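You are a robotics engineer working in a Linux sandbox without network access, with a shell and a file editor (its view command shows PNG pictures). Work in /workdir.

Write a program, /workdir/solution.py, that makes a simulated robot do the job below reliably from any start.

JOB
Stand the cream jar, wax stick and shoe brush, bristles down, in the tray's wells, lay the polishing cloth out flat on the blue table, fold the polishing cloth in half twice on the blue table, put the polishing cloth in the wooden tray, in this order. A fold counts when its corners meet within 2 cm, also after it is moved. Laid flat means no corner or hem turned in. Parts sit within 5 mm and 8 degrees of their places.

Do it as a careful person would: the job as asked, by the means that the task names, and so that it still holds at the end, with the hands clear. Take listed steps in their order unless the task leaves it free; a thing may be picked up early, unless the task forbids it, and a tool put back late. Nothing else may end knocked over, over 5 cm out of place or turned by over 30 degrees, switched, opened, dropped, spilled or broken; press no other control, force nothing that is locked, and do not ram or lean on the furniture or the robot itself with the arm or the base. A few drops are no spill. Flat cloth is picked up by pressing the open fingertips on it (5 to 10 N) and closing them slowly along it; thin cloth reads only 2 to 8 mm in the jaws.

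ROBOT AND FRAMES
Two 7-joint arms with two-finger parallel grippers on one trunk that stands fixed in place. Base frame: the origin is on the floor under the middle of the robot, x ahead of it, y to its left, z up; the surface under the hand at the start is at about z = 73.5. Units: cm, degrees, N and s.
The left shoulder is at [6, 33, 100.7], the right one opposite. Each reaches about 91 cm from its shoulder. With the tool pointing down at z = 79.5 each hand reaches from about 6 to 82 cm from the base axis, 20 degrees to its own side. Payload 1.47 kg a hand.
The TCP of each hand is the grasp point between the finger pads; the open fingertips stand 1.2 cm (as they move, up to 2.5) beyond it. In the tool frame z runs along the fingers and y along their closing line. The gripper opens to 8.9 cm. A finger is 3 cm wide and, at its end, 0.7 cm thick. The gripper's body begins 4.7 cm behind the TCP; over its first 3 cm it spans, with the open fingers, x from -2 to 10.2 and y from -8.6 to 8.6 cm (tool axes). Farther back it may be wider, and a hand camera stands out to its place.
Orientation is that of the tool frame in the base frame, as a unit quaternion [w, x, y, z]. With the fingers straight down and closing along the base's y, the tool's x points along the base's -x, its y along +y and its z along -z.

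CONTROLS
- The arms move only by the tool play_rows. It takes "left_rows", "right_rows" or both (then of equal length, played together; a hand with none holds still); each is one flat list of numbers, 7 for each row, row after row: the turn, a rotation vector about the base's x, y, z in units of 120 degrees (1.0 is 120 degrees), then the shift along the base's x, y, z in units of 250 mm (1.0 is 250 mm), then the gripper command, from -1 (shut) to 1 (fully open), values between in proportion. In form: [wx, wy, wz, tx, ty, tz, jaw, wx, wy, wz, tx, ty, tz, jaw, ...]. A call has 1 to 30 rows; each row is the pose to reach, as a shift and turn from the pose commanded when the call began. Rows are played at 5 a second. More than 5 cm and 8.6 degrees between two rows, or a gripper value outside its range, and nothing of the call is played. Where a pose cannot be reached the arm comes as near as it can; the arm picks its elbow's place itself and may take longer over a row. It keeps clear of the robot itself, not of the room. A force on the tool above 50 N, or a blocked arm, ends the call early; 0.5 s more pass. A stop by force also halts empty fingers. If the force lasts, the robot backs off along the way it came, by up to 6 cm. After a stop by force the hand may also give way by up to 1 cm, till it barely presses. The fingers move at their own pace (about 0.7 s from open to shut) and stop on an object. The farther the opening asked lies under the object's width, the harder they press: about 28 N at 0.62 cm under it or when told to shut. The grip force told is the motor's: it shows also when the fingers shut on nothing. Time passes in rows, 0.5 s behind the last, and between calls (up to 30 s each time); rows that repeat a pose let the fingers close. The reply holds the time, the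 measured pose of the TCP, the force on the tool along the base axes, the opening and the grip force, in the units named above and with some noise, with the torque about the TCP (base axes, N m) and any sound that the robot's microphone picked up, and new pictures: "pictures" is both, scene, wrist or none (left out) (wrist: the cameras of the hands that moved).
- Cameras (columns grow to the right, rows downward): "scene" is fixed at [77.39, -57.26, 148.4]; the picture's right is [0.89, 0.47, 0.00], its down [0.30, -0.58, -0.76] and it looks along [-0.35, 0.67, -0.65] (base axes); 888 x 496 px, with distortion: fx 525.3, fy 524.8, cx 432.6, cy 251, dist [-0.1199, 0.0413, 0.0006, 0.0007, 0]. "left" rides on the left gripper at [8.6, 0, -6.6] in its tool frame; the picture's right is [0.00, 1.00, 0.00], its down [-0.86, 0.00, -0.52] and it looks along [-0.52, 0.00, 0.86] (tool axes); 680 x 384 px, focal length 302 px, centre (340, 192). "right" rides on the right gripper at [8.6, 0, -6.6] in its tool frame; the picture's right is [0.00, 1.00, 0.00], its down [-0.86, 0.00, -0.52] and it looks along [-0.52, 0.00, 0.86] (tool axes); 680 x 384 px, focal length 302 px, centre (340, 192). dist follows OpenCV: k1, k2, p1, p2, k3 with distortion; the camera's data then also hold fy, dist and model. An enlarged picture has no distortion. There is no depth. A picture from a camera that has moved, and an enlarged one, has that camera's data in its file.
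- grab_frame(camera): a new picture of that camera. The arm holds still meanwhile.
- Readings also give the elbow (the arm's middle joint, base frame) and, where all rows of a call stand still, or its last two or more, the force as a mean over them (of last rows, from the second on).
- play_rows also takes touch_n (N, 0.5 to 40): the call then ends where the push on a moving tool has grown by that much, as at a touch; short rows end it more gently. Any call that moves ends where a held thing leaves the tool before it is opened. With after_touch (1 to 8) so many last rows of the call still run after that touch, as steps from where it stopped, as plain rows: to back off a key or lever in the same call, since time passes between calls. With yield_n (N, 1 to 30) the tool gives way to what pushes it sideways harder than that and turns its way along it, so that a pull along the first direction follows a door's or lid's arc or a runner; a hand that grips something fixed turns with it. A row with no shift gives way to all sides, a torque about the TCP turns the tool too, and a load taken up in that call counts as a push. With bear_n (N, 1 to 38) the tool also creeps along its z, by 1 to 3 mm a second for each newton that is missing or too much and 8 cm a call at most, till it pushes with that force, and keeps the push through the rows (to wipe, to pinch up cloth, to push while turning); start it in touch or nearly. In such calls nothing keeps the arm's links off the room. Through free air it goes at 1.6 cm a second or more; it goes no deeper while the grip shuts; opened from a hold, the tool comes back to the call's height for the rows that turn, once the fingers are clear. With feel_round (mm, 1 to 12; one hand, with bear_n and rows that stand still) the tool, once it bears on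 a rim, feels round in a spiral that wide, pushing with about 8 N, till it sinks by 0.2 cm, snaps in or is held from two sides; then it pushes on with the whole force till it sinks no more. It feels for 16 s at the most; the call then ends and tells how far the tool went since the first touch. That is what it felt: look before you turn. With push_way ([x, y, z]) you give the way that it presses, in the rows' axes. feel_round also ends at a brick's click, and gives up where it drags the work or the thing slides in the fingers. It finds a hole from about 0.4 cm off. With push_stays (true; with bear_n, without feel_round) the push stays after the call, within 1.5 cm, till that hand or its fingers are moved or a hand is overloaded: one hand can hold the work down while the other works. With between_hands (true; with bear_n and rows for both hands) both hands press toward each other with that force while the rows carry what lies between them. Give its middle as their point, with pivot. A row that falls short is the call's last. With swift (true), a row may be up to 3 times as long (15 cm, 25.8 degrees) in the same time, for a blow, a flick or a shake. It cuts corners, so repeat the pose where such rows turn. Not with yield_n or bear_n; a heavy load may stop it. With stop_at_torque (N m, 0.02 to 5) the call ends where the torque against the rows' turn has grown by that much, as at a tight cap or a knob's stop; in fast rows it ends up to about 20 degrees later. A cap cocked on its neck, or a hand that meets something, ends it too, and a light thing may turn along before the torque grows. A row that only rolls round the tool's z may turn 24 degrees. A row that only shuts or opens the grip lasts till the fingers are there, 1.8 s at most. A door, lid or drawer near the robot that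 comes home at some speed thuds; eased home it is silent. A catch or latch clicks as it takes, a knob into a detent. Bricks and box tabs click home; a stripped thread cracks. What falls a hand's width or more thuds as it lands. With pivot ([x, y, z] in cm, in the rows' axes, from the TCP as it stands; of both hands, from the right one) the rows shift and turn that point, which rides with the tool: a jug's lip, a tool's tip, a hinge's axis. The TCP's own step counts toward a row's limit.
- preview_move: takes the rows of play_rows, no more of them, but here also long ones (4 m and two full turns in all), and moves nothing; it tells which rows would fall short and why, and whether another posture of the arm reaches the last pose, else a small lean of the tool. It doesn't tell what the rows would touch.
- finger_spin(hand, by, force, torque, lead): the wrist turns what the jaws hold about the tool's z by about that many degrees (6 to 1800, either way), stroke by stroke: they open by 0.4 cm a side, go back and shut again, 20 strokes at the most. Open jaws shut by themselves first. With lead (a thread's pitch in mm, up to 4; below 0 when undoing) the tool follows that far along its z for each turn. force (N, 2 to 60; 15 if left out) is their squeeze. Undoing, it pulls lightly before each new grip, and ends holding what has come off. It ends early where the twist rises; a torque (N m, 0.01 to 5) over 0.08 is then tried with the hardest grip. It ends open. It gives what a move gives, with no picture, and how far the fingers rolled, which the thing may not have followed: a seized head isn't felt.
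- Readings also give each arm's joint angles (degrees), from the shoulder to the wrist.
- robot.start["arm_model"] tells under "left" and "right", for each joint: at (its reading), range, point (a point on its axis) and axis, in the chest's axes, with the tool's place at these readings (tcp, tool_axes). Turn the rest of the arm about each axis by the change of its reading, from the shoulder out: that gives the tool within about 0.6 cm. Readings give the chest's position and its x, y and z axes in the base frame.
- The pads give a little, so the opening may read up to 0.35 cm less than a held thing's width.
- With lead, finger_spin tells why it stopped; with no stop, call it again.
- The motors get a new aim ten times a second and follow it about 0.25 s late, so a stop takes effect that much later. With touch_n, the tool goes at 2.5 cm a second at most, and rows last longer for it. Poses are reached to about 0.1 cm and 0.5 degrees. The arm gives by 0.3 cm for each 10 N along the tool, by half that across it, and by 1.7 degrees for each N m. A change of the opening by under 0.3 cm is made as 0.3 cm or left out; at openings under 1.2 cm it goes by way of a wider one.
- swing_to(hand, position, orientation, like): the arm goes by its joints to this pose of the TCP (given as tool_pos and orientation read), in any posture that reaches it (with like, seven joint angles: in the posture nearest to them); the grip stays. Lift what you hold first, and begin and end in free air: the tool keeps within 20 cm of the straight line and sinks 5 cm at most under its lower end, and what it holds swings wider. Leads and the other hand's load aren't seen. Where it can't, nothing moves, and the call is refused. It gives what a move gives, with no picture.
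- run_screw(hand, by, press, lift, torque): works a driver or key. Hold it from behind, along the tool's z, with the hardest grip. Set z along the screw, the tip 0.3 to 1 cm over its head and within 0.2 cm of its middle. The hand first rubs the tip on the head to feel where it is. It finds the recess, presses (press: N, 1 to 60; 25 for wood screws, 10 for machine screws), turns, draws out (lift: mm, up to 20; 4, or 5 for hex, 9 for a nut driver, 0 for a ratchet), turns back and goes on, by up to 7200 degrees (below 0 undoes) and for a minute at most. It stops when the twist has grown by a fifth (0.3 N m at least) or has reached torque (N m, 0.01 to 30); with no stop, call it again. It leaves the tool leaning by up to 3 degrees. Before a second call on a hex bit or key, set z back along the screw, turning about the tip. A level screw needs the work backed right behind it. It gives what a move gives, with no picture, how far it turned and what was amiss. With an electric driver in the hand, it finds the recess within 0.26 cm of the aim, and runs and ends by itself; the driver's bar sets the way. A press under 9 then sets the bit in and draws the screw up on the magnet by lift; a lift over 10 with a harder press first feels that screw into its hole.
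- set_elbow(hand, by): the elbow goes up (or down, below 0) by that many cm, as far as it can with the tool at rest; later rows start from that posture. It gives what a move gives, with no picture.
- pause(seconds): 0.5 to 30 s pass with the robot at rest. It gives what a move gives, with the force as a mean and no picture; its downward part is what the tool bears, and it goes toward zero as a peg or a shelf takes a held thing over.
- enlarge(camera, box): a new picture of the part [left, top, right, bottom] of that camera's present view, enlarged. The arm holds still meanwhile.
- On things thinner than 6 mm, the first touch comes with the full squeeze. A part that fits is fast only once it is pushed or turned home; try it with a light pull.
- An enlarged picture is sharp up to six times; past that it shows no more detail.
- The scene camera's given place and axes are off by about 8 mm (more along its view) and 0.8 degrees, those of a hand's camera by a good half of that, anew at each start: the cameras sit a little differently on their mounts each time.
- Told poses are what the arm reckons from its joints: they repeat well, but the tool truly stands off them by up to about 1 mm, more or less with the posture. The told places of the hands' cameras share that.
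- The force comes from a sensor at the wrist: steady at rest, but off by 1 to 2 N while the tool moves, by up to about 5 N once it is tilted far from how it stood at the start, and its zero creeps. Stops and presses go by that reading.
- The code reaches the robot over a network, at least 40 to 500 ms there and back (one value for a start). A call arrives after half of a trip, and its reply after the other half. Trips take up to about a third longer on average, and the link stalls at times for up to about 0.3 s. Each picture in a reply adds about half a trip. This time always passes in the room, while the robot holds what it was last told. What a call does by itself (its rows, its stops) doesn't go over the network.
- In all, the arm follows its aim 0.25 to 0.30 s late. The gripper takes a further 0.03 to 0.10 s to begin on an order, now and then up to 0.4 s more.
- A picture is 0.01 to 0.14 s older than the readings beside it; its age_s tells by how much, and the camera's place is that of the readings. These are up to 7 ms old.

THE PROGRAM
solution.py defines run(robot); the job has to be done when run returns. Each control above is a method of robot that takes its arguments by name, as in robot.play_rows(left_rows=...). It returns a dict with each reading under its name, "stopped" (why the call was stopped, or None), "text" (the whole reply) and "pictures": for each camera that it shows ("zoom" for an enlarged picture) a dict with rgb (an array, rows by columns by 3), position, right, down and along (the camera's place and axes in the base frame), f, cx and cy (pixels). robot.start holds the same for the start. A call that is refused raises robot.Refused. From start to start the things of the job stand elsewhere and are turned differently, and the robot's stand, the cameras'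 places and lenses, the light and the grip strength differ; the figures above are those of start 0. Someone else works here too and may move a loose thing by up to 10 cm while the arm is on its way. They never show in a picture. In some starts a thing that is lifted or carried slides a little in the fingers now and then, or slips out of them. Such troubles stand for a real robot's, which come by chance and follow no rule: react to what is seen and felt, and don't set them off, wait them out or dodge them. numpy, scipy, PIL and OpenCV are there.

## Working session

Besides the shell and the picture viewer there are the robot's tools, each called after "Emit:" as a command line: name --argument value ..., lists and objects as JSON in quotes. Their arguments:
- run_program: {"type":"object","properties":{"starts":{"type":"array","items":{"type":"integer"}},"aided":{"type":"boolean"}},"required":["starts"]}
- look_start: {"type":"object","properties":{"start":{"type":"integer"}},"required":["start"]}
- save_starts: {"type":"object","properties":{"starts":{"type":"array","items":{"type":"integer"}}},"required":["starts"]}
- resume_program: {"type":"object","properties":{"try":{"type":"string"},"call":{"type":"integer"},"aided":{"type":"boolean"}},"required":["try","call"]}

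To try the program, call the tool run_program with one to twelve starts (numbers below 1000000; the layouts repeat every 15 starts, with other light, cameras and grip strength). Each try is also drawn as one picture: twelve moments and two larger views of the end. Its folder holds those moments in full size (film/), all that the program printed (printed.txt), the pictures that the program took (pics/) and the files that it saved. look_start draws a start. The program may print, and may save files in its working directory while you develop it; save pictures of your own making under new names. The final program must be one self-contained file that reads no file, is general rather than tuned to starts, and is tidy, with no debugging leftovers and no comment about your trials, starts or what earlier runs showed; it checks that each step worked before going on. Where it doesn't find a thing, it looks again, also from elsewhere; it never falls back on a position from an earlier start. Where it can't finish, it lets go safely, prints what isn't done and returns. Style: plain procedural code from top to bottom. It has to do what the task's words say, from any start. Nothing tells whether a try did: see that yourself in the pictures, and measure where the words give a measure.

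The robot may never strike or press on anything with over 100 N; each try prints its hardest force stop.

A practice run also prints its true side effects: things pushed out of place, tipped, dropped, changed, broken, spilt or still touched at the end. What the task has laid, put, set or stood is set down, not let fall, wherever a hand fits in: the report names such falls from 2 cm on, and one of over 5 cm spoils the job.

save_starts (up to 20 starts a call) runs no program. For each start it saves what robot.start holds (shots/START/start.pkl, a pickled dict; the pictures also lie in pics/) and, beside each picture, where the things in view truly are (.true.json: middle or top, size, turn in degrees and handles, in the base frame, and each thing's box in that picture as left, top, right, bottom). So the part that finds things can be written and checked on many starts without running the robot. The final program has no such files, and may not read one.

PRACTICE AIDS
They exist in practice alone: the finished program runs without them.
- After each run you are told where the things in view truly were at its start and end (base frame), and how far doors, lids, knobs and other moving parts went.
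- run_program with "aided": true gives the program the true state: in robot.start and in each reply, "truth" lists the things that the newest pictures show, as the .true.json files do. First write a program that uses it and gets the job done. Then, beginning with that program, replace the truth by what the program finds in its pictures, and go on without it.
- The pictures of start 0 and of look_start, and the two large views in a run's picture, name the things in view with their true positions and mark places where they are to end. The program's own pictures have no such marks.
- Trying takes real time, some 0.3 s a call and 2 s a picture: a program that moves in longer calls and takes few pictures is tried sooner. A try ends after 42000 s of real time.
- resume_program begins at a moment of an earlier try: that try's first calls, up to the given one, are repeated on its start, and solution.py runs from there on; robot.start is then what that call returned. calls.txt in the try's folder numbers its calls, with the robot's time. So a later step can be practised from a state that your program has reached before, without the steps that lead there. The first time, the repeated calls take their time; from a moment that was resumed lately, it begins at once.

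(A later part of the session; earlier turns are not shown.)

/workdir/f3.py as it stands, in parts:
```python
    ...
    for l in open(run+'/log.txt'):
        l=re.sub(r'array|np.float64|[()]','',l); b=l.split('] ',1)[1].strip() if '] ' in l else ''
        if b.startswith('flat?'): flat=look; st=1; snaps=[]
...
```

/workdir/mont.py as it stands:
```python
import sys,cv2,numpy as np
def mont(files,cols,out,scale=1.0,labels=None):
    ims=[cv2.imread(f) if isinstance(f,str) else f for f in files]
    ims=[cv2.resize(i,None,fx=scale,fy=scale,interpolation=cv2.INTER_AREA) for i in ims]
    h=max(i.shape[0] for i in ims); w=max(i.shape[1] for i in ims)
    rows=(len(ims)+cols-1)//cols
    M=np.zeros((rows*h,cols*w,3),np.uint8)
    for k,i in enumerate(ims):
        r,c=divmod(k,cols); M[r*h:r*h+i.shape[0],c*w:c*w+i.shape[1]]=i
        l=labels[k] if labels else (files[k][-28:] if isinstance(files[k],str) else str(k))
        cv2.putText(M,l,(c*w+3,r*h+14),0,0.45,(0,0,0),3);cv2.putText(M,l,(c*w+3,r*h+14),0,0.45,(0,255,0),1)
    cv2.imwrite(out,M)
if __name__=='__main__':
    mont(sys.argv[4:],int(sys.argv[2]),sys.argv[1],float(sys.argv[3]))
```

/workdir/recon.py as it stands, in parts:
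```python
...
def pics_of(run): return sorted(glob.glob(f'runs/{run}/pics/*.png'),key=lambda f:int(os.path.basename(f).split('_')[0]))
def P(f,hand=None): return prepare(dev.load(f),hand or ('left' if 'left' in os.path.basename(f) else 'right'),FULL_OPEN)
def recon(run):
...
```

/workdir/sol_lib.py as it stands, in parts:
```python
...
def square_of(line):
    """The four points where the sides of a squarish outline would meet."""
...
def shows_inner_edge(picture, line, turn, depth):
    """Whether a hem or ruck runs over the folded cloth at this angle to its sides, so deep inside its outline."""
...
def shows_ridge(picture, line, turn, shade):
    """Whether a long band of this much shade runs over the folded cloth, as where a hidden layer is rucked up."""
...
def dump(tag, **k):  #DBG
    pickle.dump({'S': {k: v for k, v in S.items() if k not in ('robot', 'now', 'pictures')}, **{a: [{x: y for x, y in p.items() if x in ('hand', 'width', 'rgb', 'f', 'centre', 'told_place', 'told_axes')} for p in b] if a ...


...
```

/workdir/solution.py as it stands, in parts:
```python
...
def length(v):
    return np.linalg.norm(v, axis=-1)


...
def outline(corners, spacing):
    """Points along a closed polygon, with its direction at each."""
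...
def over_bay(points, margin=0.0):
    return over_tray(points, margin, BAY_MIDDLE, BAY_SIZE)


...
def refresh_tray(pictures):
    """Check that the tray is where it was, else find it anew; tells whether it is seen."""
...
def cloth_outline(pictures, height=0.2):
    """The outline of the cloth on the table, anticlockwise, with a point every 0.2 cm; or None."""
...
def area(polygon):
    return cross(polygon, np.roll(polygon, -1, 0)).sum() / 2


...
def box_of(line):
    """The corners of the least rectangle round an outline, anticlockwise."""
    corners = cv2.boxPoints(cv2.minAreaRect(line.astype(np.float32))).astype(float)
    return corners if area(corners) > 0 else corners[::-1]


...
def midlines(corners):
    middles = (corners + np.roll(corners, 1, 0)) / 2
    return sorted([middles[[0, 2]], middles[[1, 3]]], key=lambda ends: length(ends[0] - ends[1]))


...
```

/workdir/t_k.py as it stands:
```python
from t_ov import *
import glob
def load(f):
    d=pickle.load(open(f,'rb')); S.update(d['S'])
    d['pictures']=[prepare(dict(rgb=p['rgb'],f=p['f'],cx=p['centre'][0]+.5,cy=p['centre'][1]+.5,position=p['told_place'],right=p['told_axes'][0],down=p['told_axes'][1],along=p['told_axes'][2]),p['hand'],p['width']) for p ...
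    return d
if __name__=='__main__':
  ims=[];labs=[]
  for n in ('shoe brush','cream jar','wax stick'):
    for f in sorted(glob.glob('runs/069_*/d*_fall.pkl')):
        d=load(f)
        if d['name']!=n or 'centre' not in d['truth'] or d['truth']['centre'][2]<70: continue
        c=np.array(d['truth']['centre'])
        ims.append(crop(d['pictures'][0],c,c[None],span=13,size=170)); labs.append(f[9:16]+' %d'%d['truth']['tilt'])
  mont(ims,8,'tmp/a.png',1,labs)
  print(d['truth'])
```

View /workdir/tmp/a.png

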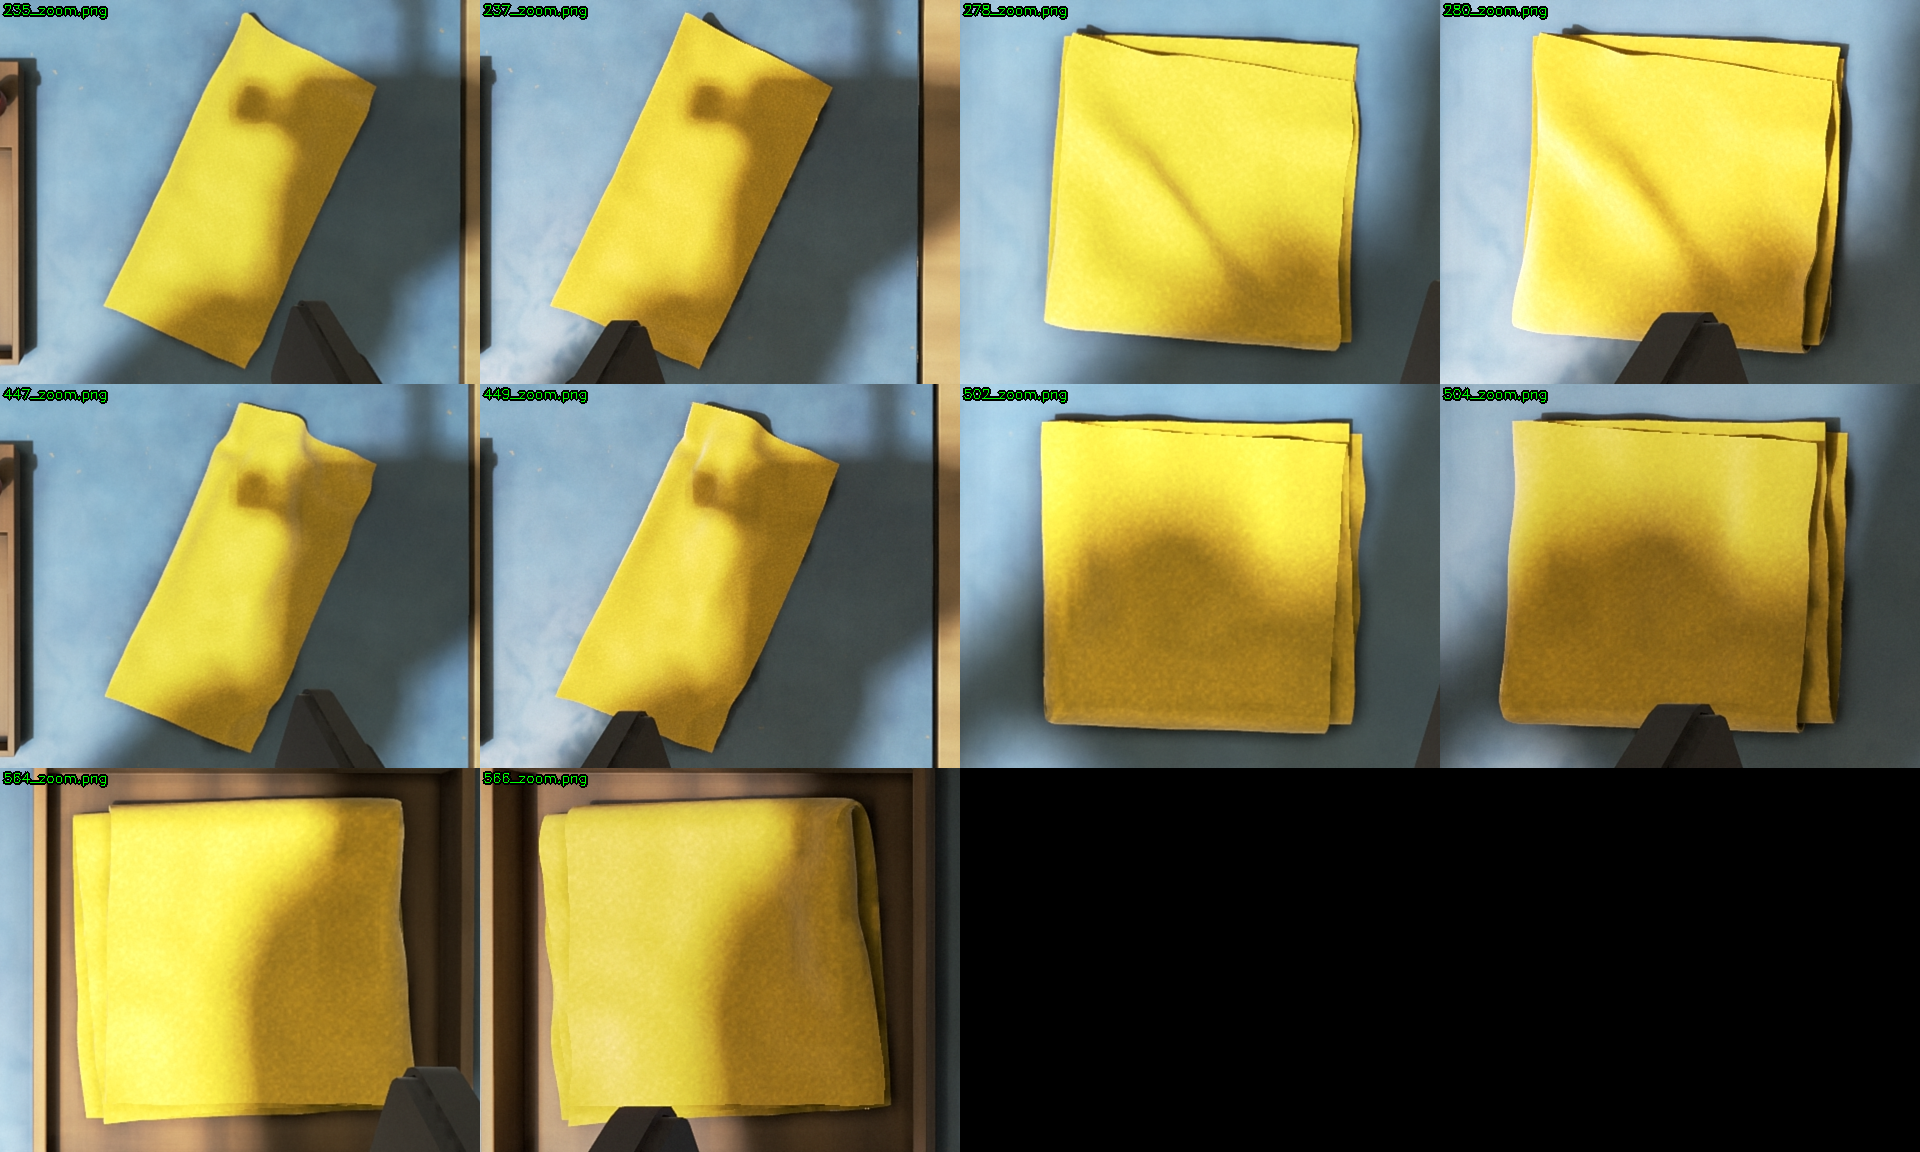

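```bash
cd /workdir && sed -n 1270,1316p solution.py; cat > t_ft.py <<'E'
from recon import *
import sys,io,contextlib
from multiprocessing import Pool
def feats(line):
    box=box_of(line)
    short,long=(length(a-b) for a,b in midlines(box))
    ap=cdist(outline(box,0.2)[0],line)
    hull=cv2.convexHull(line.astype(np.float32))[:,0].astype(float)
    hull=hull if area(hull)>0 else hull[::-1]
    dent=max(abs(cv2.pointPolygonTest(hull.astype(np.float32),tuple(map(float,p)),True)) for p in line)
    return short,long,area(line),area(line)/short/long,ap.min(0).max(),ap.min(1).max(),dent
def one(r):
    run=r[5:]
    with contextlib.redirect_stdout(io.StringIO()): recon(run)
    ps=pics_of(run); z=[i for i,f in enumerate(ps) if 'zoom' in f][::2]
    out=[]
    for k in z:
        pics=[P(ps[k-3]),P(ps[k-2])]
        line=cloth_outline(pics)
        bay=over_bay(line.mean(0))
        if bay:
            refresh_tray(pics); line=cloth_outline(pics,1.0)
        f=feats(line)
        out.append((run,os.path.basename(ps[k]),3 if bay else 1 if f[1]>22 else 2,f,line,k))
    return out
if __name__=='__main__':
    rs=sorted(glob.glob('runs/09[2378]_*'))
    with Pool(4) as p: res=sum(p.map(one,rs,1),[])
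    pickle.dump(res,open('tmp/ft.pkl','wb'))
    for t in (1,):
        for r in res:
            if r[2]==t: print(t,r[0],r[1][:4],'short %.1f long %.1f area %.0f fill %.3f in %.2f corner %.2f dent %.2f'%r[3])
E
timeout 570 python3 t_ft.py
```

```text
def close_up(hand, line):
    """An enlarged picture of the cloth from this hand's camera."""
    picture = take_picture(hand)
    pixels = project(picture, np.c_[line, np.full(len(line), S["z"] + 0.5)])
    box = np.clip([pixels.min(0) - 12, pixels.max(0) + 12], 0, np.array(picture["clear"].shape[::-1]) - 1)
    reply = S["robot"].enlarge(camera=hand, box=box.astype(int).ravel().tolist())
    return prepare(reply["pictures"]["zoom"], hand, opening(hand))


def top_view(picture, line, turn, cell):
    """Maps of the folded cloth, at this angle to its sides: how bright it is, where it lies and where it is in view."""
    a, b = box_of(line)[:2]
    spin = about(UP, angle_of(b - a) + turn)
    local = line @ spin[:2, :2]
    grid = map_points(local.min(0) - 0.5, local.max(0) + 0.5, cell, 0.6 + ground(line.mean(0)))
    inside = cv2.fillPoly(np.zeros(grid.shape[:2], np.uint8), [np.int32((local - grid[0, 0, :2])[:, ::-1] / cell)], 1)
    pixels = project(picture, grid @ spin.T)
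    level = np.log(sample(picture["rgb"][..., :2].sum(-1), pixels) + 20)
    return level, inside > 0, sample(picture["clear"], pixels) > 0.99


def shows_inner_edge(picture, line, turn, depth):
    """Whether a hem or ruck runs over the folded cloth at this angle to its sides, so deep inside its outline."""
    cell = 0.05
    level, inside, clear = top_view(picture, line, turn, cell)
    deep = ndimage.minimum_filter(inside, (int(2 * depth / cell), 21)) & ndimage.minimum_filter(clear, 25)
    sharp = np.abs(ndimage.gaussian_filter(level, (1.5, 5.0), order=(2, 0))) > 0.018
    return cell ** 2 * np.sum(deep & sharp) > 0.05


def shows_ridge(picture, line, turn, shade):
    """Whether a long band of this much shade runs over the folded cloth, as where a hidden layer is rucked up."""
    level, inside, clear = top_view(picture, line, turn, 0.1)
    level = ndimage.gaussian_filter(level, 2.0)
    darker = np.minimum(np.roll(level, 12, 0), np.roll(level, -12, 0)) - level
    band = (darker > shade) & ndimage.minimum_filter(inside & clear, (33, 9))
    return ndimage.minimum_filter(ndimage.maximum_filter(band, (5, 1)), (1, 80)).any()


def shows_stray_layer(picture, line, leeway):
    """Whether this picture of the folded cloth shows signs of a layer that is further astray than this."""
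    limits = ((0.0, leeway), (90.0, leeway), (45.0, 0.73 * leeway), (135.0, 0.73 * leeway))
    return (any(shows_inner_edge(picture, line, *limit) for limit in limits)
            or any(shows_ridge(picture, line, turn, 0.028 * leeway) for turn in range(0, 180, 15)))


# ---------------------------------------------------------------- handling the cloth
1 092_start102 409_ short 14.9 long 30.3 area 436 fill 0.966 in 0.77 corner 1.09 dent 0.31
1 092_start103 256_ short 15.0 long 30.0 area 435 fill 0.968 in 0.49 corner 0.59 dent 0.48
1 092_start104 288_ short 15.0 long 30.1 area 442 fill 0.978 in 0.39 corner 0.48 dent 0.21
1 092_start105 336_ short 14.8 long 30.2 area 434 fill 0.970 in 0.43 corner 0.56 dent 0.24
1 092_start106 365_ short 15.0 long 30.3 area 440 fill 0.968 in 0.49 corner 0.63 dent 0.31
1 092_start107 248_ short 15.0 long 30.4 area 443 fill 0.969 in 0.56 corner 0.73 dent 0.26
1 092_start108 211_ short 14.9 long 30.3 area 439 fill 0.968 in 0.61 corner 0.85 dent 0.30
1 092_start109 218_ short 15.1 long 30.2 area 439 fill 0.959 in 0.53 corner 0.69 dent 0.42
1 092_start110 208_ short 15.1 long 30.3 area 446 fill 0.976 in 0.41 corner 0.55 dent 0.23
1 092_start111 511_ short 15.2 long 30.5 area 442 fill 0.953 in 0.61 corner 0.72 dent 0.40
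1 092_start112 460_ short 15.1 long 30.0 area 441 fill 0.973 in 0.62 corner 0.84 dent 0.22
1 092_start113 241_ short 14.9 long 30.5 area 434 fill 0.953 in 0.86 corner 1.20 dent 0.38
1 093_start1017 306_ short 15.3 long 30.4 area 443 fill 0.954 in 0.87 corner 1.17 dent 0.48
1 093_start114 212_ short 14.9 long 30.2 area 431 fill 0.960 in 0.89 corner 1.24 dent 0.38
1 093_start114 420_ short 14.9 long 30.3 area 439 fill 0.975 in 0.42 corner 0.52 dent 0.19
1 093_start115 487_ short 15.0 long 30.2 area 437 fill 0.966 in 0.44 corner 0.54 dent 0.39
1 093_start116 288_ short 14.9 long 30.1 area 438 fill 0.974 in 0.45 corner 0.49 dent 0.45
1 093_start2018 301_ short 15.2 long 30.3 area 442 fill 0.960 in 0.68 corner 0.88 dent 0.35
1 093_start3019 234_ short 15.4 long 29.8 area 437 fill 0.952 in 1.13 corner 1.37 dent 0.48
1 093_start4020 280_ short 15.2 long 30.3 area 444 fill 0.965 in 0.49 corner 0.59 dent 0.26
1 093_start5021 580_ short 14.9 long 30.4 area 438 fill 0.968 in 0.64 corner 0.85 dent 0.38
1 093_start6022 343_ short 15.1 long 30.3 area 443 fill 0.968 in 0.53 corner 0.63 dent 0.28
1 093_start7023 749_ short 15.2 long 30.5 area 440 fill 0.952 in 0.71 corner 0.87 dent 0.61
1 093_start8024 381_ short 14.9 long 29.8 area 419 fill 0.944 in 1.02 corner 1.39 dent 0.69
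1 093_start8024 801_ short 14.9 long 30.6 area 434 fill 0.951 in 0.71 corner 0.80 dent 0.71
1 093_start9025 191_ short 15.2 long 30.0 area 443 fill 0.972 in 0.42 corner 0.53 dent 0.30
1 097_start117 266_ short 15.0 long 30.3 area 440 fill 0.972 in 0.44 corner 0.59 dent 0.26
1 097_start118 203_ short 15.0 long 30.6 area 436 fill 0.951 in 1.01 corner 1.25 dent 0.40
1 097_start119 243_ short 15.1 long 30.5 area 439 fill 0.953 in 0.59 corner 0.62 dent 0.42
1 097_start120 244_ short 15.1 long 30.3 area 445 fill 0.972 in 0.65 corner 0.86 dent 0.27
1 097_start121 194_ short 15.1 long 30.5 area 441 fill 0.956 in 0.73 corner 0.89 dent 0.44
1 097_start122 440_ short 14.9 long 30.5 area 437 fill 0.960 in 0.94 corner 1.34 dent 0.29
1 097_start123 304_ short 15.2 long 30.1 area 444 fill 0.971 in 0.49 corner 0.69 dent 0.28
1 097_start124 218_ short 15.1 long 30.4 area 444 fill 0.966 in 0.45 corner 0.58 dent 0.26
1 097_start125 215_ short 15.2 long 30.2 area 438 fill 0.955 in 0.61 corner 0.80 dent 0.54
1 097_start126 204_ short 14.7 long 30.2 area 427 fill 0.960 in 0.74 corner 0.96 dent 0.28
1 097_start127 272_ short 15.1 long 30.3 area 442 fill 0.968 in 0.58 corner 0.74 dent 0.38
1 097_start128 251_ short 15.2 long 30.2 area 440 fill 0.957 in 0.71 corner 0.78 dent 0.53
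1 098_start126 451_ short 15.2 long 30.4 area 440 fill 0.953 in 0.72 corner 0.95 dent 0.31
1 098_start129 277_ short 15.1 long 30.3 area 439 fill 0.964 in 0.63 corner 0.90 dent 0.40
1 098_start130 235_ short 15.0 long 30.4 area 437 fill 0.958 in 0.62 corner 0.82 dent 0.24
1 098_start130 447_ short 15.0 long 30.5 area 427 fill 0.936 in 1.06 corner 1.21 dent 0.74
1 098_start131 242_ short 15.1 long 30.2 area 440 fill 0.967 in 0.52 corner 0.68 dent 0.40
1 098_start132 796_ short 15.2 long 30.5 area 436 fill 0.941 in 0.79 corner 1.07 dent 0.66
1 098_start133 195_ short 15.2 long 30.0 area 439 fill 0.961 in 0.59 corner 0.69 dent 0.59
1 098_start134 241_ short 14.9 long 30.6 area 438 fill 0.960 in 0.68 corner 0.85 dent 0.34
1 098_start135 311_ short 15.1 long 30.6 area 439 fill 0.952 in 0.78 corner 1.04 dent 0.57
1 098_start136 301_ short 15.2 long 30.7 area 443 fill 0.953 in 0.85 corner 1.16 dent 0.48
1 098_start137 226_ short 15.0 long 30.3 area 444 fill 0.976 in 0.51 corner 0.66 dent 0.17
1 098_start138 205_ short 15.3 long 30.3 area 445 fill 0.956 in 0.91 corner 1.30 dent 0.48
1 098_start139 193_ short 15.1 long 30.2 area 441 fill 0.966 in 0.49 corner 0.64 dent 0.26
```

```bash
cd /workdir && cat > t_ft2.py <<'E'
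from recon import *
import sys,io,contextlib
from multiprocessing import Pool
res=pickle.load(open('tmp/ft.pkl','rb'))
def least(p,line,turn):
    lo,hi=0.3,4.0
    for _ in range(6):
        m=(lo+hi)/2
        if shows_inner_edge(p,line,turn,m): lo=m
        else: hi=m
    return hi
def one(r):
    run,_,t,f,line,k=r
    with contextlib.redirect_stdout(io.StringIO()): recon(run)
    ps=pics_of(run)
    z=[P(ps[k],'left'),P(ps[k+2],'right')]
    return [max(least(p,line,0.),least(p,line,90.)) for p in z]
sel=[r for r in res if r[2]>1]
with Pool(4) as p: ds=p.map(one,sel,1)
pickle.dump(ds,open('tmp/ft2.pkl','wb'))
last=None
for r,d in zip(sel,ds):
    s='%s s %.1f l %.1f a %.0f in %.2f edge %.2f %.2f'%(r[1][:3],r[3][0],r[3][1],r[3][2],r[3][4],*d)
    print(('\n'+r[0][:3]+r[0][9:].rjust(5)+' ' if r[2]==2 else ' | ')+s,end='')
E
timeout 570 python3 t_ft2.py
```

```text
092  102 451 s 15.0 l 15.5 a 224 in 0.42 edge 1.05 1.22 | 512 s 15.1 l 15.3 a 224 in 0.43 edge 0.59 0.65
092  103 298 s 15.0 l 15.3 a 223 in 0.57 edge 0.59 0.94 | 361 s 15.2 l 15.4 a 223 in 0.50 edge 0.65 0.70
092  104 331 s 15.1 l 15.4 a 223 in 0.42 edge 1.11 1.05 | 393 s 15.0 l 15.5 a 222 in 0.53 edge 0.59 0.59
092  105 378 s 15.0 l 15.2 a 223 in 0.30 edge 0.70 0.70 | 440 s 14.8 l 15.4 a 221 in 0.41 edge 0.53 0.65
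092  106 407 s 15.1 l 15.3 a 224 in 0.37 edge 0.53 0.99 | 468 s 15.1 l 15.4 a 224 in 0.47 edge 0.53 0.53
092  107 290 s 15.0 l 15.2 a 222 in 0.40 edge 0.65 0.82 | 353 s 15.1 l 15.2 a 225 in 0.33 edge 0.59 0.70
092  108 256 s 15.5 l 15.6 a 228 in 0.59 edge 0.59 0.59 | 319 s 15.5 l 15.7 a 230 in 0.84 edge 0.70 0.76
092  109 262 s 15.2 l 15.5 a 229 in 0.44 edge 0.65 0.88 | 325 s 15.2 l 15.3 a 224 in 0.45 edge 0.59 0.65
092  110 252 s 15.0 l 15.3 a 223 in 0.40 edge 0.59 0.70 | 315 s 14.9 l 15.3 a 221 in 0.51 edge 1.28 1.46
092  111 586 s 15.1 l 15.4 a 225 in 0.44 edge 1.05 1.11 | 691 s 15.3 l 15.3 a 225 in 0.43 edge 0.59 0.53
092  112 501 s 15.0 l 15.6 a 225 in 0.67 edge 1.28 1.46 | 563 s 15.3 l 15.3 a 222 in 0.67 edge 0.59 0.59
092  113 284 s 15.2 l 15.8 a 228 in 0.89 edge 0.65 0.88 | 358 s 15.4 l 15.4 a 229 in 0.51 edge 0.76 0.70
093 1017 362 s 15.3 l 15.8 a 232 in 0.49 edge 0.70 0.76 | 411 s 15.3 l 15.7 a 231 in 0.60 edge 0.65 0.59
093  114 461 s 15.1 l 15.4 a 223 in 0.48 edge 0.53 0.65 | 523 s 14.9 l 15.2 a 219 in 0.41 edge 0.65 0.70
093  115 527 s 15.2 l 15.4 a 226 in 0.51 edge 1.11 1.17 | 589 s 15.0 l 15.3 a 222 in 0.41 edge 0.53 0.53
093  116 331 s 15.2 l 15.6 a 226 in 0.43 edge 0.88 0.88 | 394 s 15.1 l 15.3 a 224 in 0.37 edge 0.65 0.94
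093 2018 343 s 15.0 l 15.4 a 222 in 0.49 edge 0.76 0.76 | 405 s 15.2 l 15.4 a 226 in 0.44 edge 0.47 0.47
093 3019 277 s 15.1 l 15.7 a 229 in 0.61 edge 1.69 2.15 | 358 s 15.1 l 15.9 a 225 in 0.93 edge 0.65 0.99
093 4020 323 s 14.9 l 15.4 a 225 in 0.41 edge 0.53 0.70 | 385 s 15.0 l 15.3 a 222 in 0.37 edge 0.53 0.53
093 5021 622 s 15.0 l 15.6 a 223 in 0.47 edge 0.70 0.76 | 682 s 15.0 l 15.3 a 222 in 0.36 edge 0.59 0.59
093 6022 386 s 15.2 l 15.4 a 226 in 0.37 edge 0.59 0.70 | 447 s 15.4 l 15.6 a 231 in 0.60 edge 0.70 0.65
093 7023 791 s 15.5 l 15.6 a 227 in 0.77 edge 0.88 0.88 | 861 s 15.4 l 15.5 a 227 in 0.67 edge 0.70 0.59
093 8024 842 s 15.0 l 15.9 a 229 in 0.58 edge 0.82 0.94 | 963 s 15.3 l 15.3 a 225 in 0.42 edge 0.59 0.59
093 9025 235 s 15.1 l 15.3 a 225 in 0.35 edge 0.88 0.88 | 298 s 15.2 l 15.3 a 224 in 0.49 edge 0.65 0.76
097  117 309 s 15.2 l 15.6 a 226 in 0.53 edge 1.17 1.11 | 386 s 15.2 l 15.3 a 223 in 0.58 edge 0.70 0.76
097  118 261 s 15.1 l 15.6 a 226 in 0.81 edge 0.70 0.94 | 325 s 15.4 l 15.4 a 228 in 0.40 edge 0.53 0.53
097  119 285 s 15.1 l 15.4 a 223 in 0.47 edge 0.65 0.70 | 347 s 15.2 l 15.3 a 225 in 0.31 edge 0.59 0.53
097  120 288 s 15.2 l 15.7 a 228 in 0.63 edge 1.17 1.11 | 361 s 15.3 l 15.4 a 228 in 0.38 edge 0.76 0.76
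097  121 239 s 15.3 l 15.6 a 227 in 0.85 edge 0.76 1.05 | 302 s 15.0 l 15.7 a 225 in 0.77 edge 0.76 0.70
097  122 483 s 15.2 l 15.4 a 225 in 0.50 edge 0.82 1.34 | 544 s 15.2 l 15.3 a 225 in 0.39 edge 0.59 0.65
097  123 349 s 15.3 l 15.6 a 227 in 0.70 edge 0.82 0.88 | 410 s 15.4 l 15.4 a 227 in 0.53 edge 0.82 0.59
097  124 261 s 15.1 l 15.2 a 223 in 0.39 edge 0.59 0.70 | 324 s 15.3 l 15.4 a 224 in 0.44 edge 0.59 0.65
097  125 258 s 15.1 l 15.8 a 225 in 0.86 edge 0.88 0.82 | 321 s 15.2 l 15.4 a 227 in 0.37 edge 0.53 0.65
097  126 247 s 15.1 l 15.3 a 222 in 0.44 edge 0.94 1.05 | 310 s 15.1 l 15.4 a 222 in 0.52 edge 0.59 0.65
097  127 314 s 15.0 l 15.5 a 226 in 0.60 edge 0.82 1.11 | 377 s 15.3 l 15.5 a 228 in 0.46 edge 0.53 0.59
097  128 292 s 15.3 l 15.4 a 227 in 0.49 edge 0.59 0.94 | 356 s 15.3 l 15.3 a 224 in 0.53 edge 0.59 0.59
098  126 493 s 15.1 l 15.5 a 226 in 0.44 edge 1.11 1.05 | 554 s 15.2 l 15.2 a 223 in 0.36 edge 0.59 0.65
098  129 319 s 15.3 l 15.5 a 227 in 0.75 edge 0.94 0.99 | 382 s 15.4 l 15.8 a 229 in 0.64 edge 0.82 1.22
098  130 278 s 15.3 l 15.6 a 229 in 0.60 edge 1.63 1.69
098  130 502 s 15.3 l 15.8 a 232 in 0.65 edge 1.57 2.03 | 564 s 15.1 l 16.0 a 231 in 0.61 edge 0.76 1.22
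098  131 285 s 15.0 l 15.5 a 225 in 0.55 edge 0.59 0.99 | 348 s 15.3 l 15.3 a 226 in 0.41 edge 0.59 0.53
098  132 851 s 15.0 l 15.6 a 223 in 0.84 edge 0.70 1.28 | 921 s 15.2 l 15.4 a 225 in 0.61 edge 0.59 0.65
098  133 238 s 15.1 l 15.5 a 226 in 0.45 edge 0.70 0.70 | 302 s 15.1 l 15.4 a 223 in 0.39 edge 0.76 0.65
098  134 284 s 15.3 l 15.4 a 225 in 0.46 edge 0.70 0.70 | 346 s 15.2 l 15.3 a 226 in 0.39 edge 0.53 0.53
098  135 368 s 15.2 l 15.6 a 226 in 0.67 edge 0.65 0.94 | 430 s 15.3 l 15.4 a 226 in 0.44 edge 0.53 0.53
098  136 358 s 15.3 l 15.6 a 229 in 0.64 edge 1.17 1.51 | 452 s 15.4 l 15.4 a 226 in 0.45 edge 0.59 0.59
098  137 269 s 15.1 l 15.3 a 225 in 0.31 edge 0.94 0.99 | 332 s 15.1 l 15.2 a 221 in 0.39 edge 0.65 0.59
098  138 250 s 15.3 l 15.8 a 228 in 0.56 edge 0.70 0.88 | 313 s 15.5 l 15.6 a 226 in 0.92 edge 0.70 0.76
098  139 238 s 15.1 l 15.3 a 222 in 0.54 edge 0.53 0.70 | 300 s 15.2 l 15.4 a 224 in 0.60 edge 0.53 0.53
```

```bash
cd /workdir && cat > t_ft3.py <<'E'
from recon import *
import sys,io,contextlib
from multiprocessing import Pool
res=pickle.load(open('tmp/ft.pkl','rb'))
def bis(f,lo,hi,n=6):
    for _ in range(n):
        m=(lo+hi)/2
        if f(m): lo=m
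        else: hi=m
    return hi
def one(r):
    run,_,t,f,line,k=r
    with contextlib.redirect_stdout(io.StringIO()): recon(run)
    ps=pics_of(run)
    z=[P(ps[k],'left'),P(ps[k+2],'right')]
    return [[bis(lambda m:any(shows_inner_edge(p,line,t,m) for t in (0.,90.)),0.3,4),bis(lambda m:any(shows_inner_edge(p,line,t,m) for t in (45.,135.)),0.1,4),
      bis(lambda m:any(shows_ridge(p,line,t,m) for t in range(0,180,15)),0.,0.128,5)] for p in z]
with Pool(4) as p: ds=np.array(p.map(one,res,1))
pickle.dump(ds,open('tmp/ft3.pkl','wb'))
for t in (1,2,3):
    print('times',t)
    rows=[(min(max(c[0],c[1],c[2]/0.04) for c in d),r[0],r[1][:3],np.round(d,3).tolist(),round(r[3][4],2)) for r,d in zip(res,ds) if r[2]==t]
    for x in sorted(rows)[-9:]: print('  %.2f'%x[0],*x[1:])
E
timeout 570 python3 t_ft3.py
```

```text
times 1
  0.60 093_start8024 381 [[0.473, 0.161, 0.024], [0.473, 0.161, 0.048]] 1.02
  0.65 093_start5021 580 [[0.705, 0.161, 0.012], [0.647, 0.161, 0.012]] 0.64
  0.65 097_start126 204 [[0.647, 0.161, 0.004], [0.82, 0.405, 0.008]] 0.74
  0.70 092_start109 218 [[0.705, 0.161, 0.012], [0.705, 0.344, 0.016]] 0.53
  0.70 093_start4020 280 [[0.762, 0.161, 0.004], [0.705, 0.161, 0.004]] 0.49
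  0.82 097_start128 251 [[0.82, 0.161, 0.004], [0.994, 0.161, 0.004]] 0.71
  1.10 093_start116 288 [[0.589, 0.161, 0.044], [0.531, 0.161, 0.044]] 0.45
  1.60 093_start3019 234 [[0.473, 0.161, 0.08], [0.473, 0.283, 0.064]] 1.13
  4.00 093_start114 212 [[4.0, 4.0, 0.128], [4.0, 4.0, 0.112]] 0.89
times 2
  1.05 098_start126 493 [[1.109, 0.161, 0.004], [1.052, 0.648, 0.004]] 0.44
  1.11 093_start115 527 [[1.109, 0.161, 0.016], [1.167, 0.222, 0.008]] 0.51
  1.11 097_start117 309 [[1.167, 0.161, 0.008], [1.109, 0.161, 0.004]] 0.53
  1.11 097_start120 288 [[1.167, 0.161, 0.004], [1.109, 0.527, 0.004]] 0.63
  1.17 098_start136 358 [[1.167, 0.161, 0.004], [1.514, 1.502, 0.004]] 0.64
  1.28 092_start112 501 [[1.283, 0.161, 0.004], [1.456, 0.953, 0.004]] 0.67
  1.57 098_start130 502 [[1.572, 0.648, 0.004], [2.034, 1.623, 0.004]] 0.65
  1.80 098_start130 278 [[1.63, 0.161, 0.108], [1.688, 1.562, 0.072]] 0.6
  2.90 093_start3019 277 [[1.688, 0.283, 0.116], [2.15, 1.623, 0.12]] 0.61
times 3
  0.70 092_start108 319 [[0.705, 0.283, 0.004], [0.762, 0.344, 0.004]] 0.84
  0.70 092_start113 358 [[0.762, 0.344, 0.004], [0.705, 0.344, 0.004]] 0.51
  0.70 097_start117 386 [[0.705, 0.161, 0.004], [0.762, 0.405, 0.004]] 0.58
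  0.70 097_start121 302 [[0.762, 0.161, 0.004], [0.705, 0.283, 0.004]] 0.77
  0.70 098_start138 313 [[0.705, 0.405, 0.016], [0.762, 0.405, 0.012]] 0.92
  0.76 097_start120 361 [[0.762, 0.222, 0.004], [0.762, 0.283, 0.004]] 0.38
  0.76 098_start130 564 [[0.762, 0.161, 0.004], [1.225, 0.709, 0.004]] 0.61
  0.82 098_start129 382 [[0.82, 0.344, 0.004], [1.225, 1.258, 0.004]] 0.64
  1.32 092_start110 315 [[1.283, 1.319, 0.004], [1.456, 1.623, 0.004]] 0.51
```

```bash
cd /workdir && cat chk_lays.py; python3 chk_lays.py 098_start126 120 450 tmp/a.png; python3 chk_lays.py 098_start132 135 790 tmp/b.png
```

```text
import sys,glob,os,json,cv2,numpy as np
from mont import mont
r='runs/'+sys.argv[1]; ims=[];ls=[]
for f in sorted(glob.glob(r+'/pics/*left.json'),key=lambda f:int(os.path.basename(f).split('_')[0])):
    d=json.load(open(f)); p=d['position']; n=int(os.path.basename(f).split('_')[0])
    if d['along'][2]<-0.99 and p[2]>105 and int(sys.argv[2])<=n<=int(sys.argv[3]):
        ims.append(cv2.imread(f[:-4]+'png')[:345,270:615]); ls.append(str(n))
mont(ims,7,sys.argv[4],0.62,ls)
```

View /workdir/tmp/a.png

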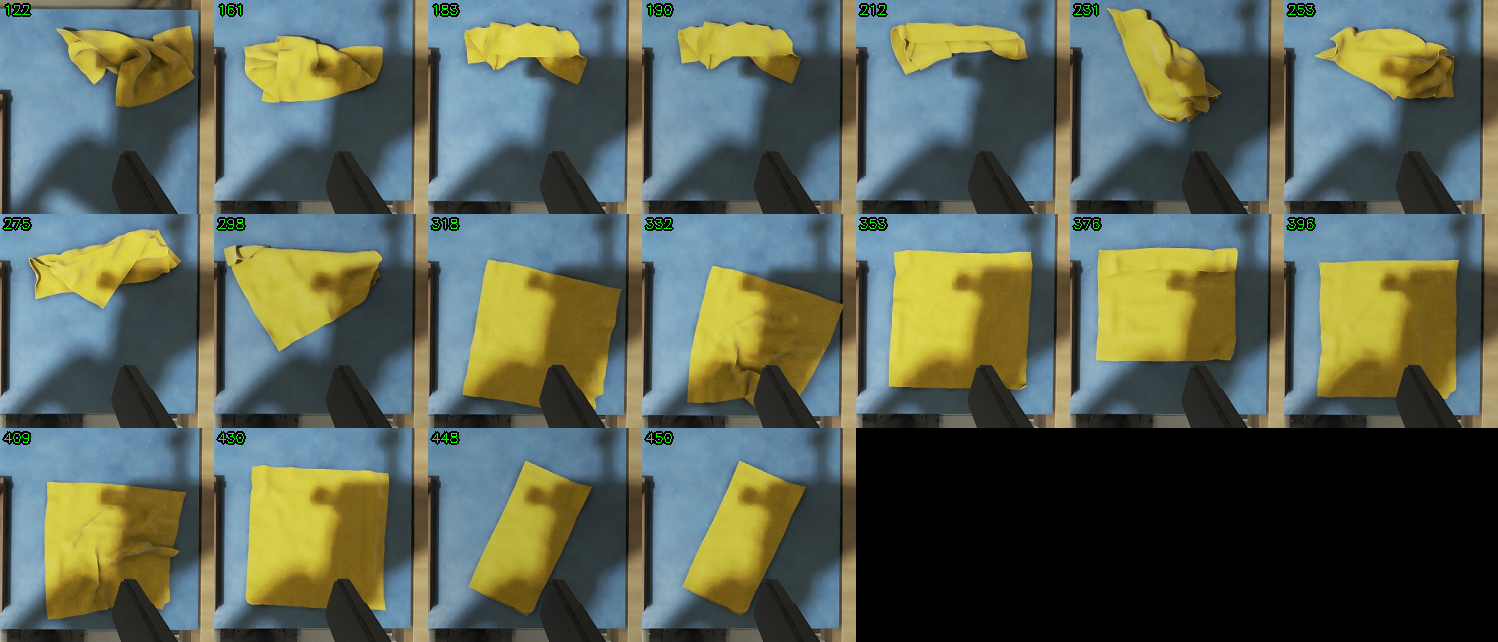

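View /workdir/tmp/b.png

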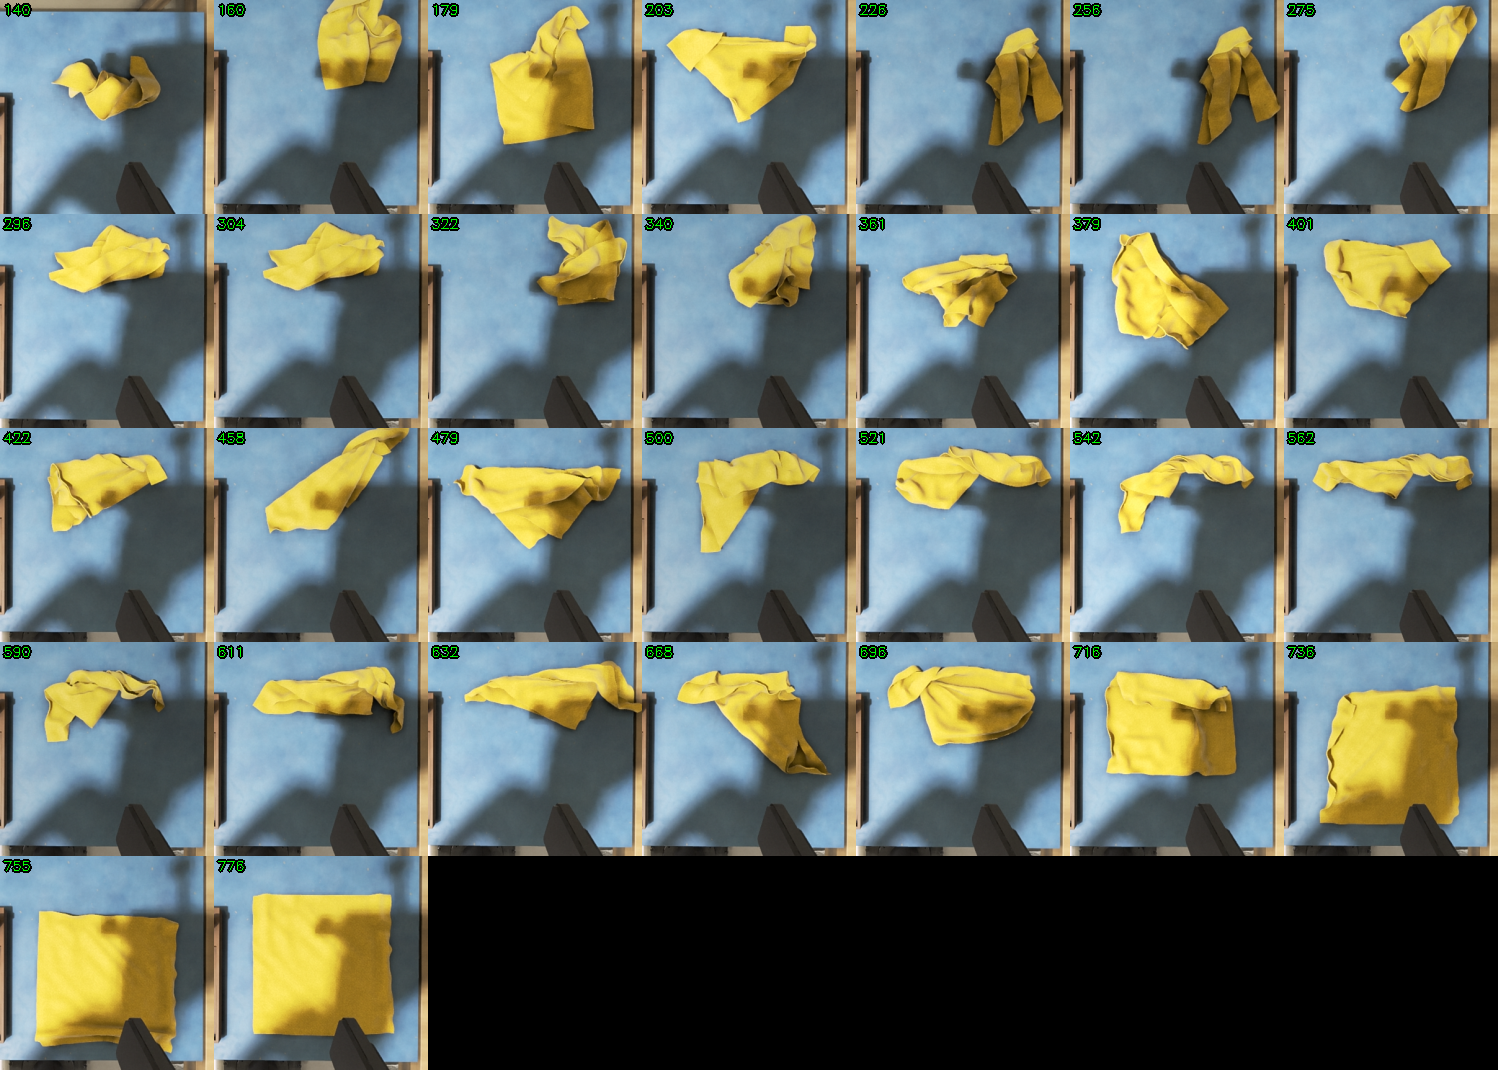

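```bash
cd /workdir && python3 - <<'E'
import cv2,glob,os
from mont import mont
R='runs/098_start126/pics/'
print([os.path.basename(f) for f in sorted(glob.glob(R+'4[3-9]*png'))])
def c(f,x,y,r=40):
    return cv2.resize(cv2.imread(R+f)[y-r:y+r,x-r:x+r],(400,400),interpolation=cv2.INTER_CUBIC)
ims=[c('430_left.png',325,280),c('431_right.png',130,280),c('451_zoom.png',340,340),c('453_zoom.png',340,340)]
ims+=[cv2.resize(cv2.imread(f),(400,226)) for f in sorted(glob.glob(R+'4[3-9]*png'))[2:3]+sorted(glob.glob(R+'46*png'))[:3]]
mont(ims,4,'tmp/a.png',1,['']*8)
E
cat > t_cn.py <<'E'
from recon import *
import sys,io,contextlib
from multiprocessing import Pool
def one(r):
    run=r[5:]
    with contextlib.redirect_stdout(io.StringIO()): recon(run)
    ps=pics_of(run); z=[i for i,f in enumerate(ps) if 'zoom' in f]
    k=z[-6]
    line=cloth_outline([P(ps[k-6]),P(ps[k-5])])
    return (round(cdist(square_of(line), line).min(1).max(),2),run,round(area(line)))
rs=sorted(glob.glob('runs/%s_*'%sys.argv[1]))
with Pool(4) as p: print(sorted(p.map(one,rs,1))[::-1])
E
python3 t_cn.py '09[2378]' | sed 's/np.float64//g'
```

```text
['430_left.png', '431_right.png', '434_left.png', '448_left.png', '449_right.png', '450_left.png', '451_zoom.png', '452_right.png', '453_zoom.png', '457_right.png', '463_left.png', '464_right.png', '466_left.png', '467_right.png', '476_left.png', '477_right.png', '479_left.png', '480_right.png', '490_left.png', '491_right.png', '492_left.png', '493_zoom.png', '494_right.png', '495_zoom.png', '498_right.png']
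[((0.75), '092_start112', 867), ((0.75), '092_start104', 851), ((0.73), '098_start138', 861), ((0.72), '098_start136', 855), ((0.72), '097_start127', 854), ((0.69), '092_start106', 862), ((0.68), '097_start123', 864), ((0.68), '093_start115', 864), ((0.67), '098_start139', 849), ((0.67), '092_start102', 850), ((0.66), '097_start117', 866), ((0.66), '093_start1017', 857), ((0.65), '097_start126', 852), ((0.63), '092_start111', 849), ((0.63), '092_start108', 857), ((0.62), '098_start129', 855), ((0.62), '093_start5021', 849), ((0.61), '098_start130', 852), ((0.61), '092_start103', 843), ((0.6), '098_start126', 858), ((0.6), '097_start121', 853), ((0.6), '093_start114', 860), ((0.59), '098_start137', 858), ((0.59), '098_start133', 855), ((0.59), '097_start128', 853), ((0.59), '092_start105', 861), ((0.57), '098_start135', 855), ((0.57), '097_start124', 864), ((0.57), '093_start7023', 839), ((0.57), '093_start116', 860), ((0.56), '093_start8024', 848), ((0.56), '093_start2018', 855), ((0.56), '092_start109', 867), ((0.54), '092_start110', 873), ((0.53), '097_start118', 846), ((0.52), '093_start6022', 863), ((0.52), '092_start113', 841), ((0.51), '098_start134', 870), ((0.5), '098_start131', 861), ((0.5), '093_start9025', 863), ((0.49), '098_start132', 849), ((0.49), '097_start125', 865), ((0.48), '093_start3019', 850), ((0.47), '097_start120', 863), ((0.42), '097_start122', 856), ((0.4), '097_start119', 862), ((0.4), '092_start107', 858), ((0.34), '093_start4020', 859)]
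```

View /workdir/tmp/a.png

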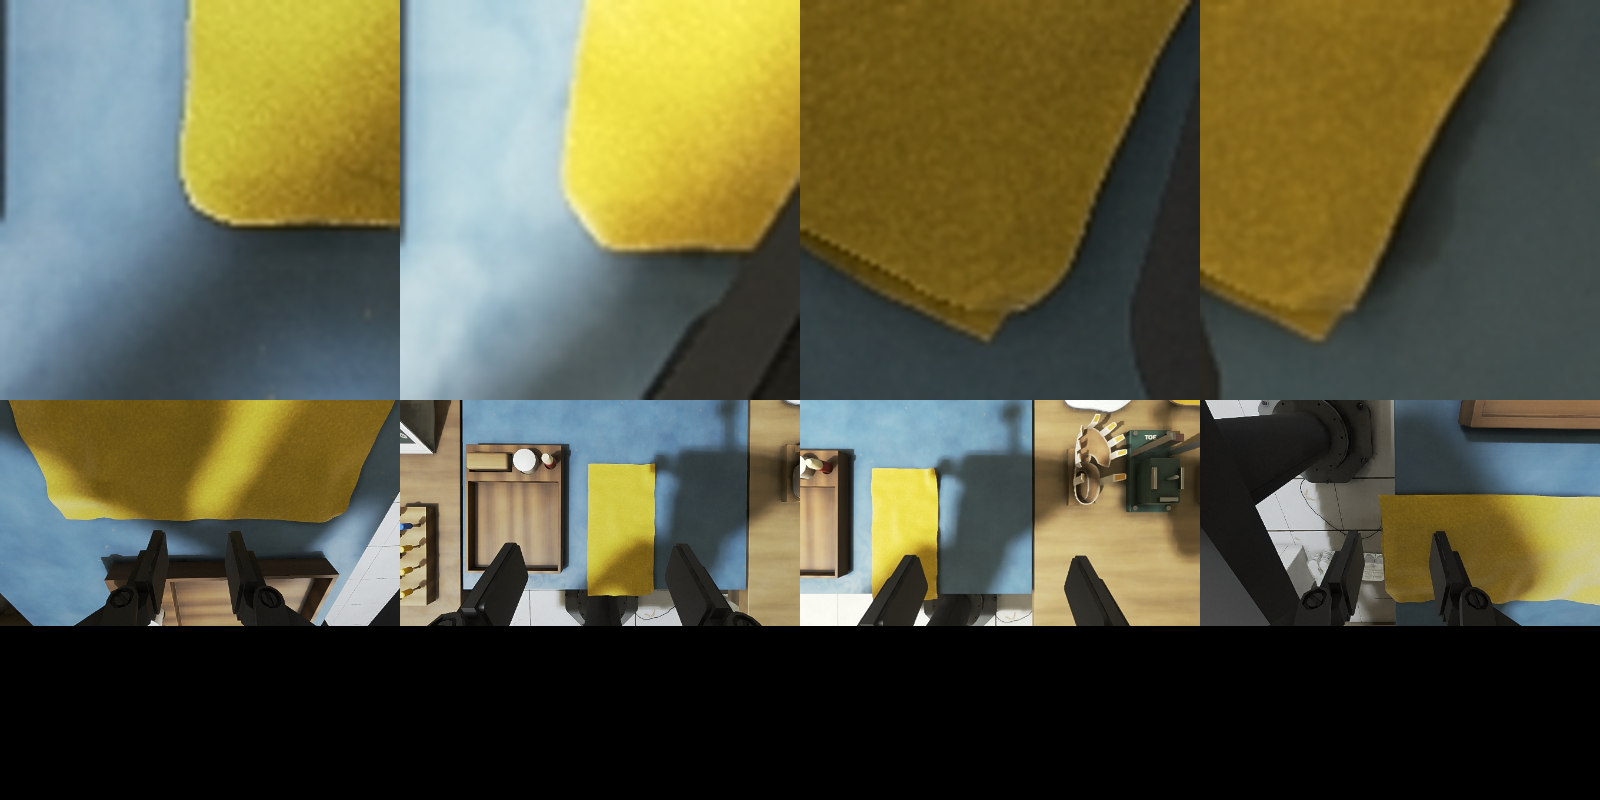

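```bash
cd /workdir && grep -n -B1 -A7 "def shows_stray_layer\|def is_neat" src/*.py; grep -n "leeway in" src/*.py
```

```text
src/d_cloth.py-145-
src/d_cloth.py:146:def shows_stray_layer(picture, line, leeway):
src/d_cloth.py-147-    """Whether this picture of the folded cloth shows signs of a layer that is further astray than this."""
src/d_cloth.py-148-    limits = ((0.0, leeway), (90.0, leeway), (45.0, 0.73 * leeway), (135.0, 0.73 * leeway))
src/d_cloth.py-149-    return (any(shows_inner_edge(picture, line, *limit) for limit in limits)
src/d_cloth.py-150-            or any(shows_ridge(picture, line, turn, 0.028 * leeway) for turn in range(0, 180, 15)))
--
src/f_fold.py-42-
src/f_fold.py:43:def is_neat(line, times, leeway):
src/f_fold.py-44-    """Whether the cloth is folded so many times, with no layer that both cameras see further astray than this."""
src/f_fold.py-45-    note('neat?', leeway, line is not None and [shows_stray_layer(close_up(hand, line), line, leeway) for hand in HANDS])  #DBG
src/f_fold.py-46-    return is_folded(line, times) and not all(shows_stray_layer(picture, line, leeway)
src/f_fold.py-47-                                              for picture in [close_up(hand, line) for hand in HANDS])
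src/f_fold.py-48-def zooms(line):  #DBG
src/f_fold.py-49-    if S.get('zoomed') == S['calls']: return  #DBG
src/f_fold.py-50-    Z = []  #DBG
src/y_main.py:41:    for leeway in (2.05, 2.15, 2.25, 2.35, 2.45):
```

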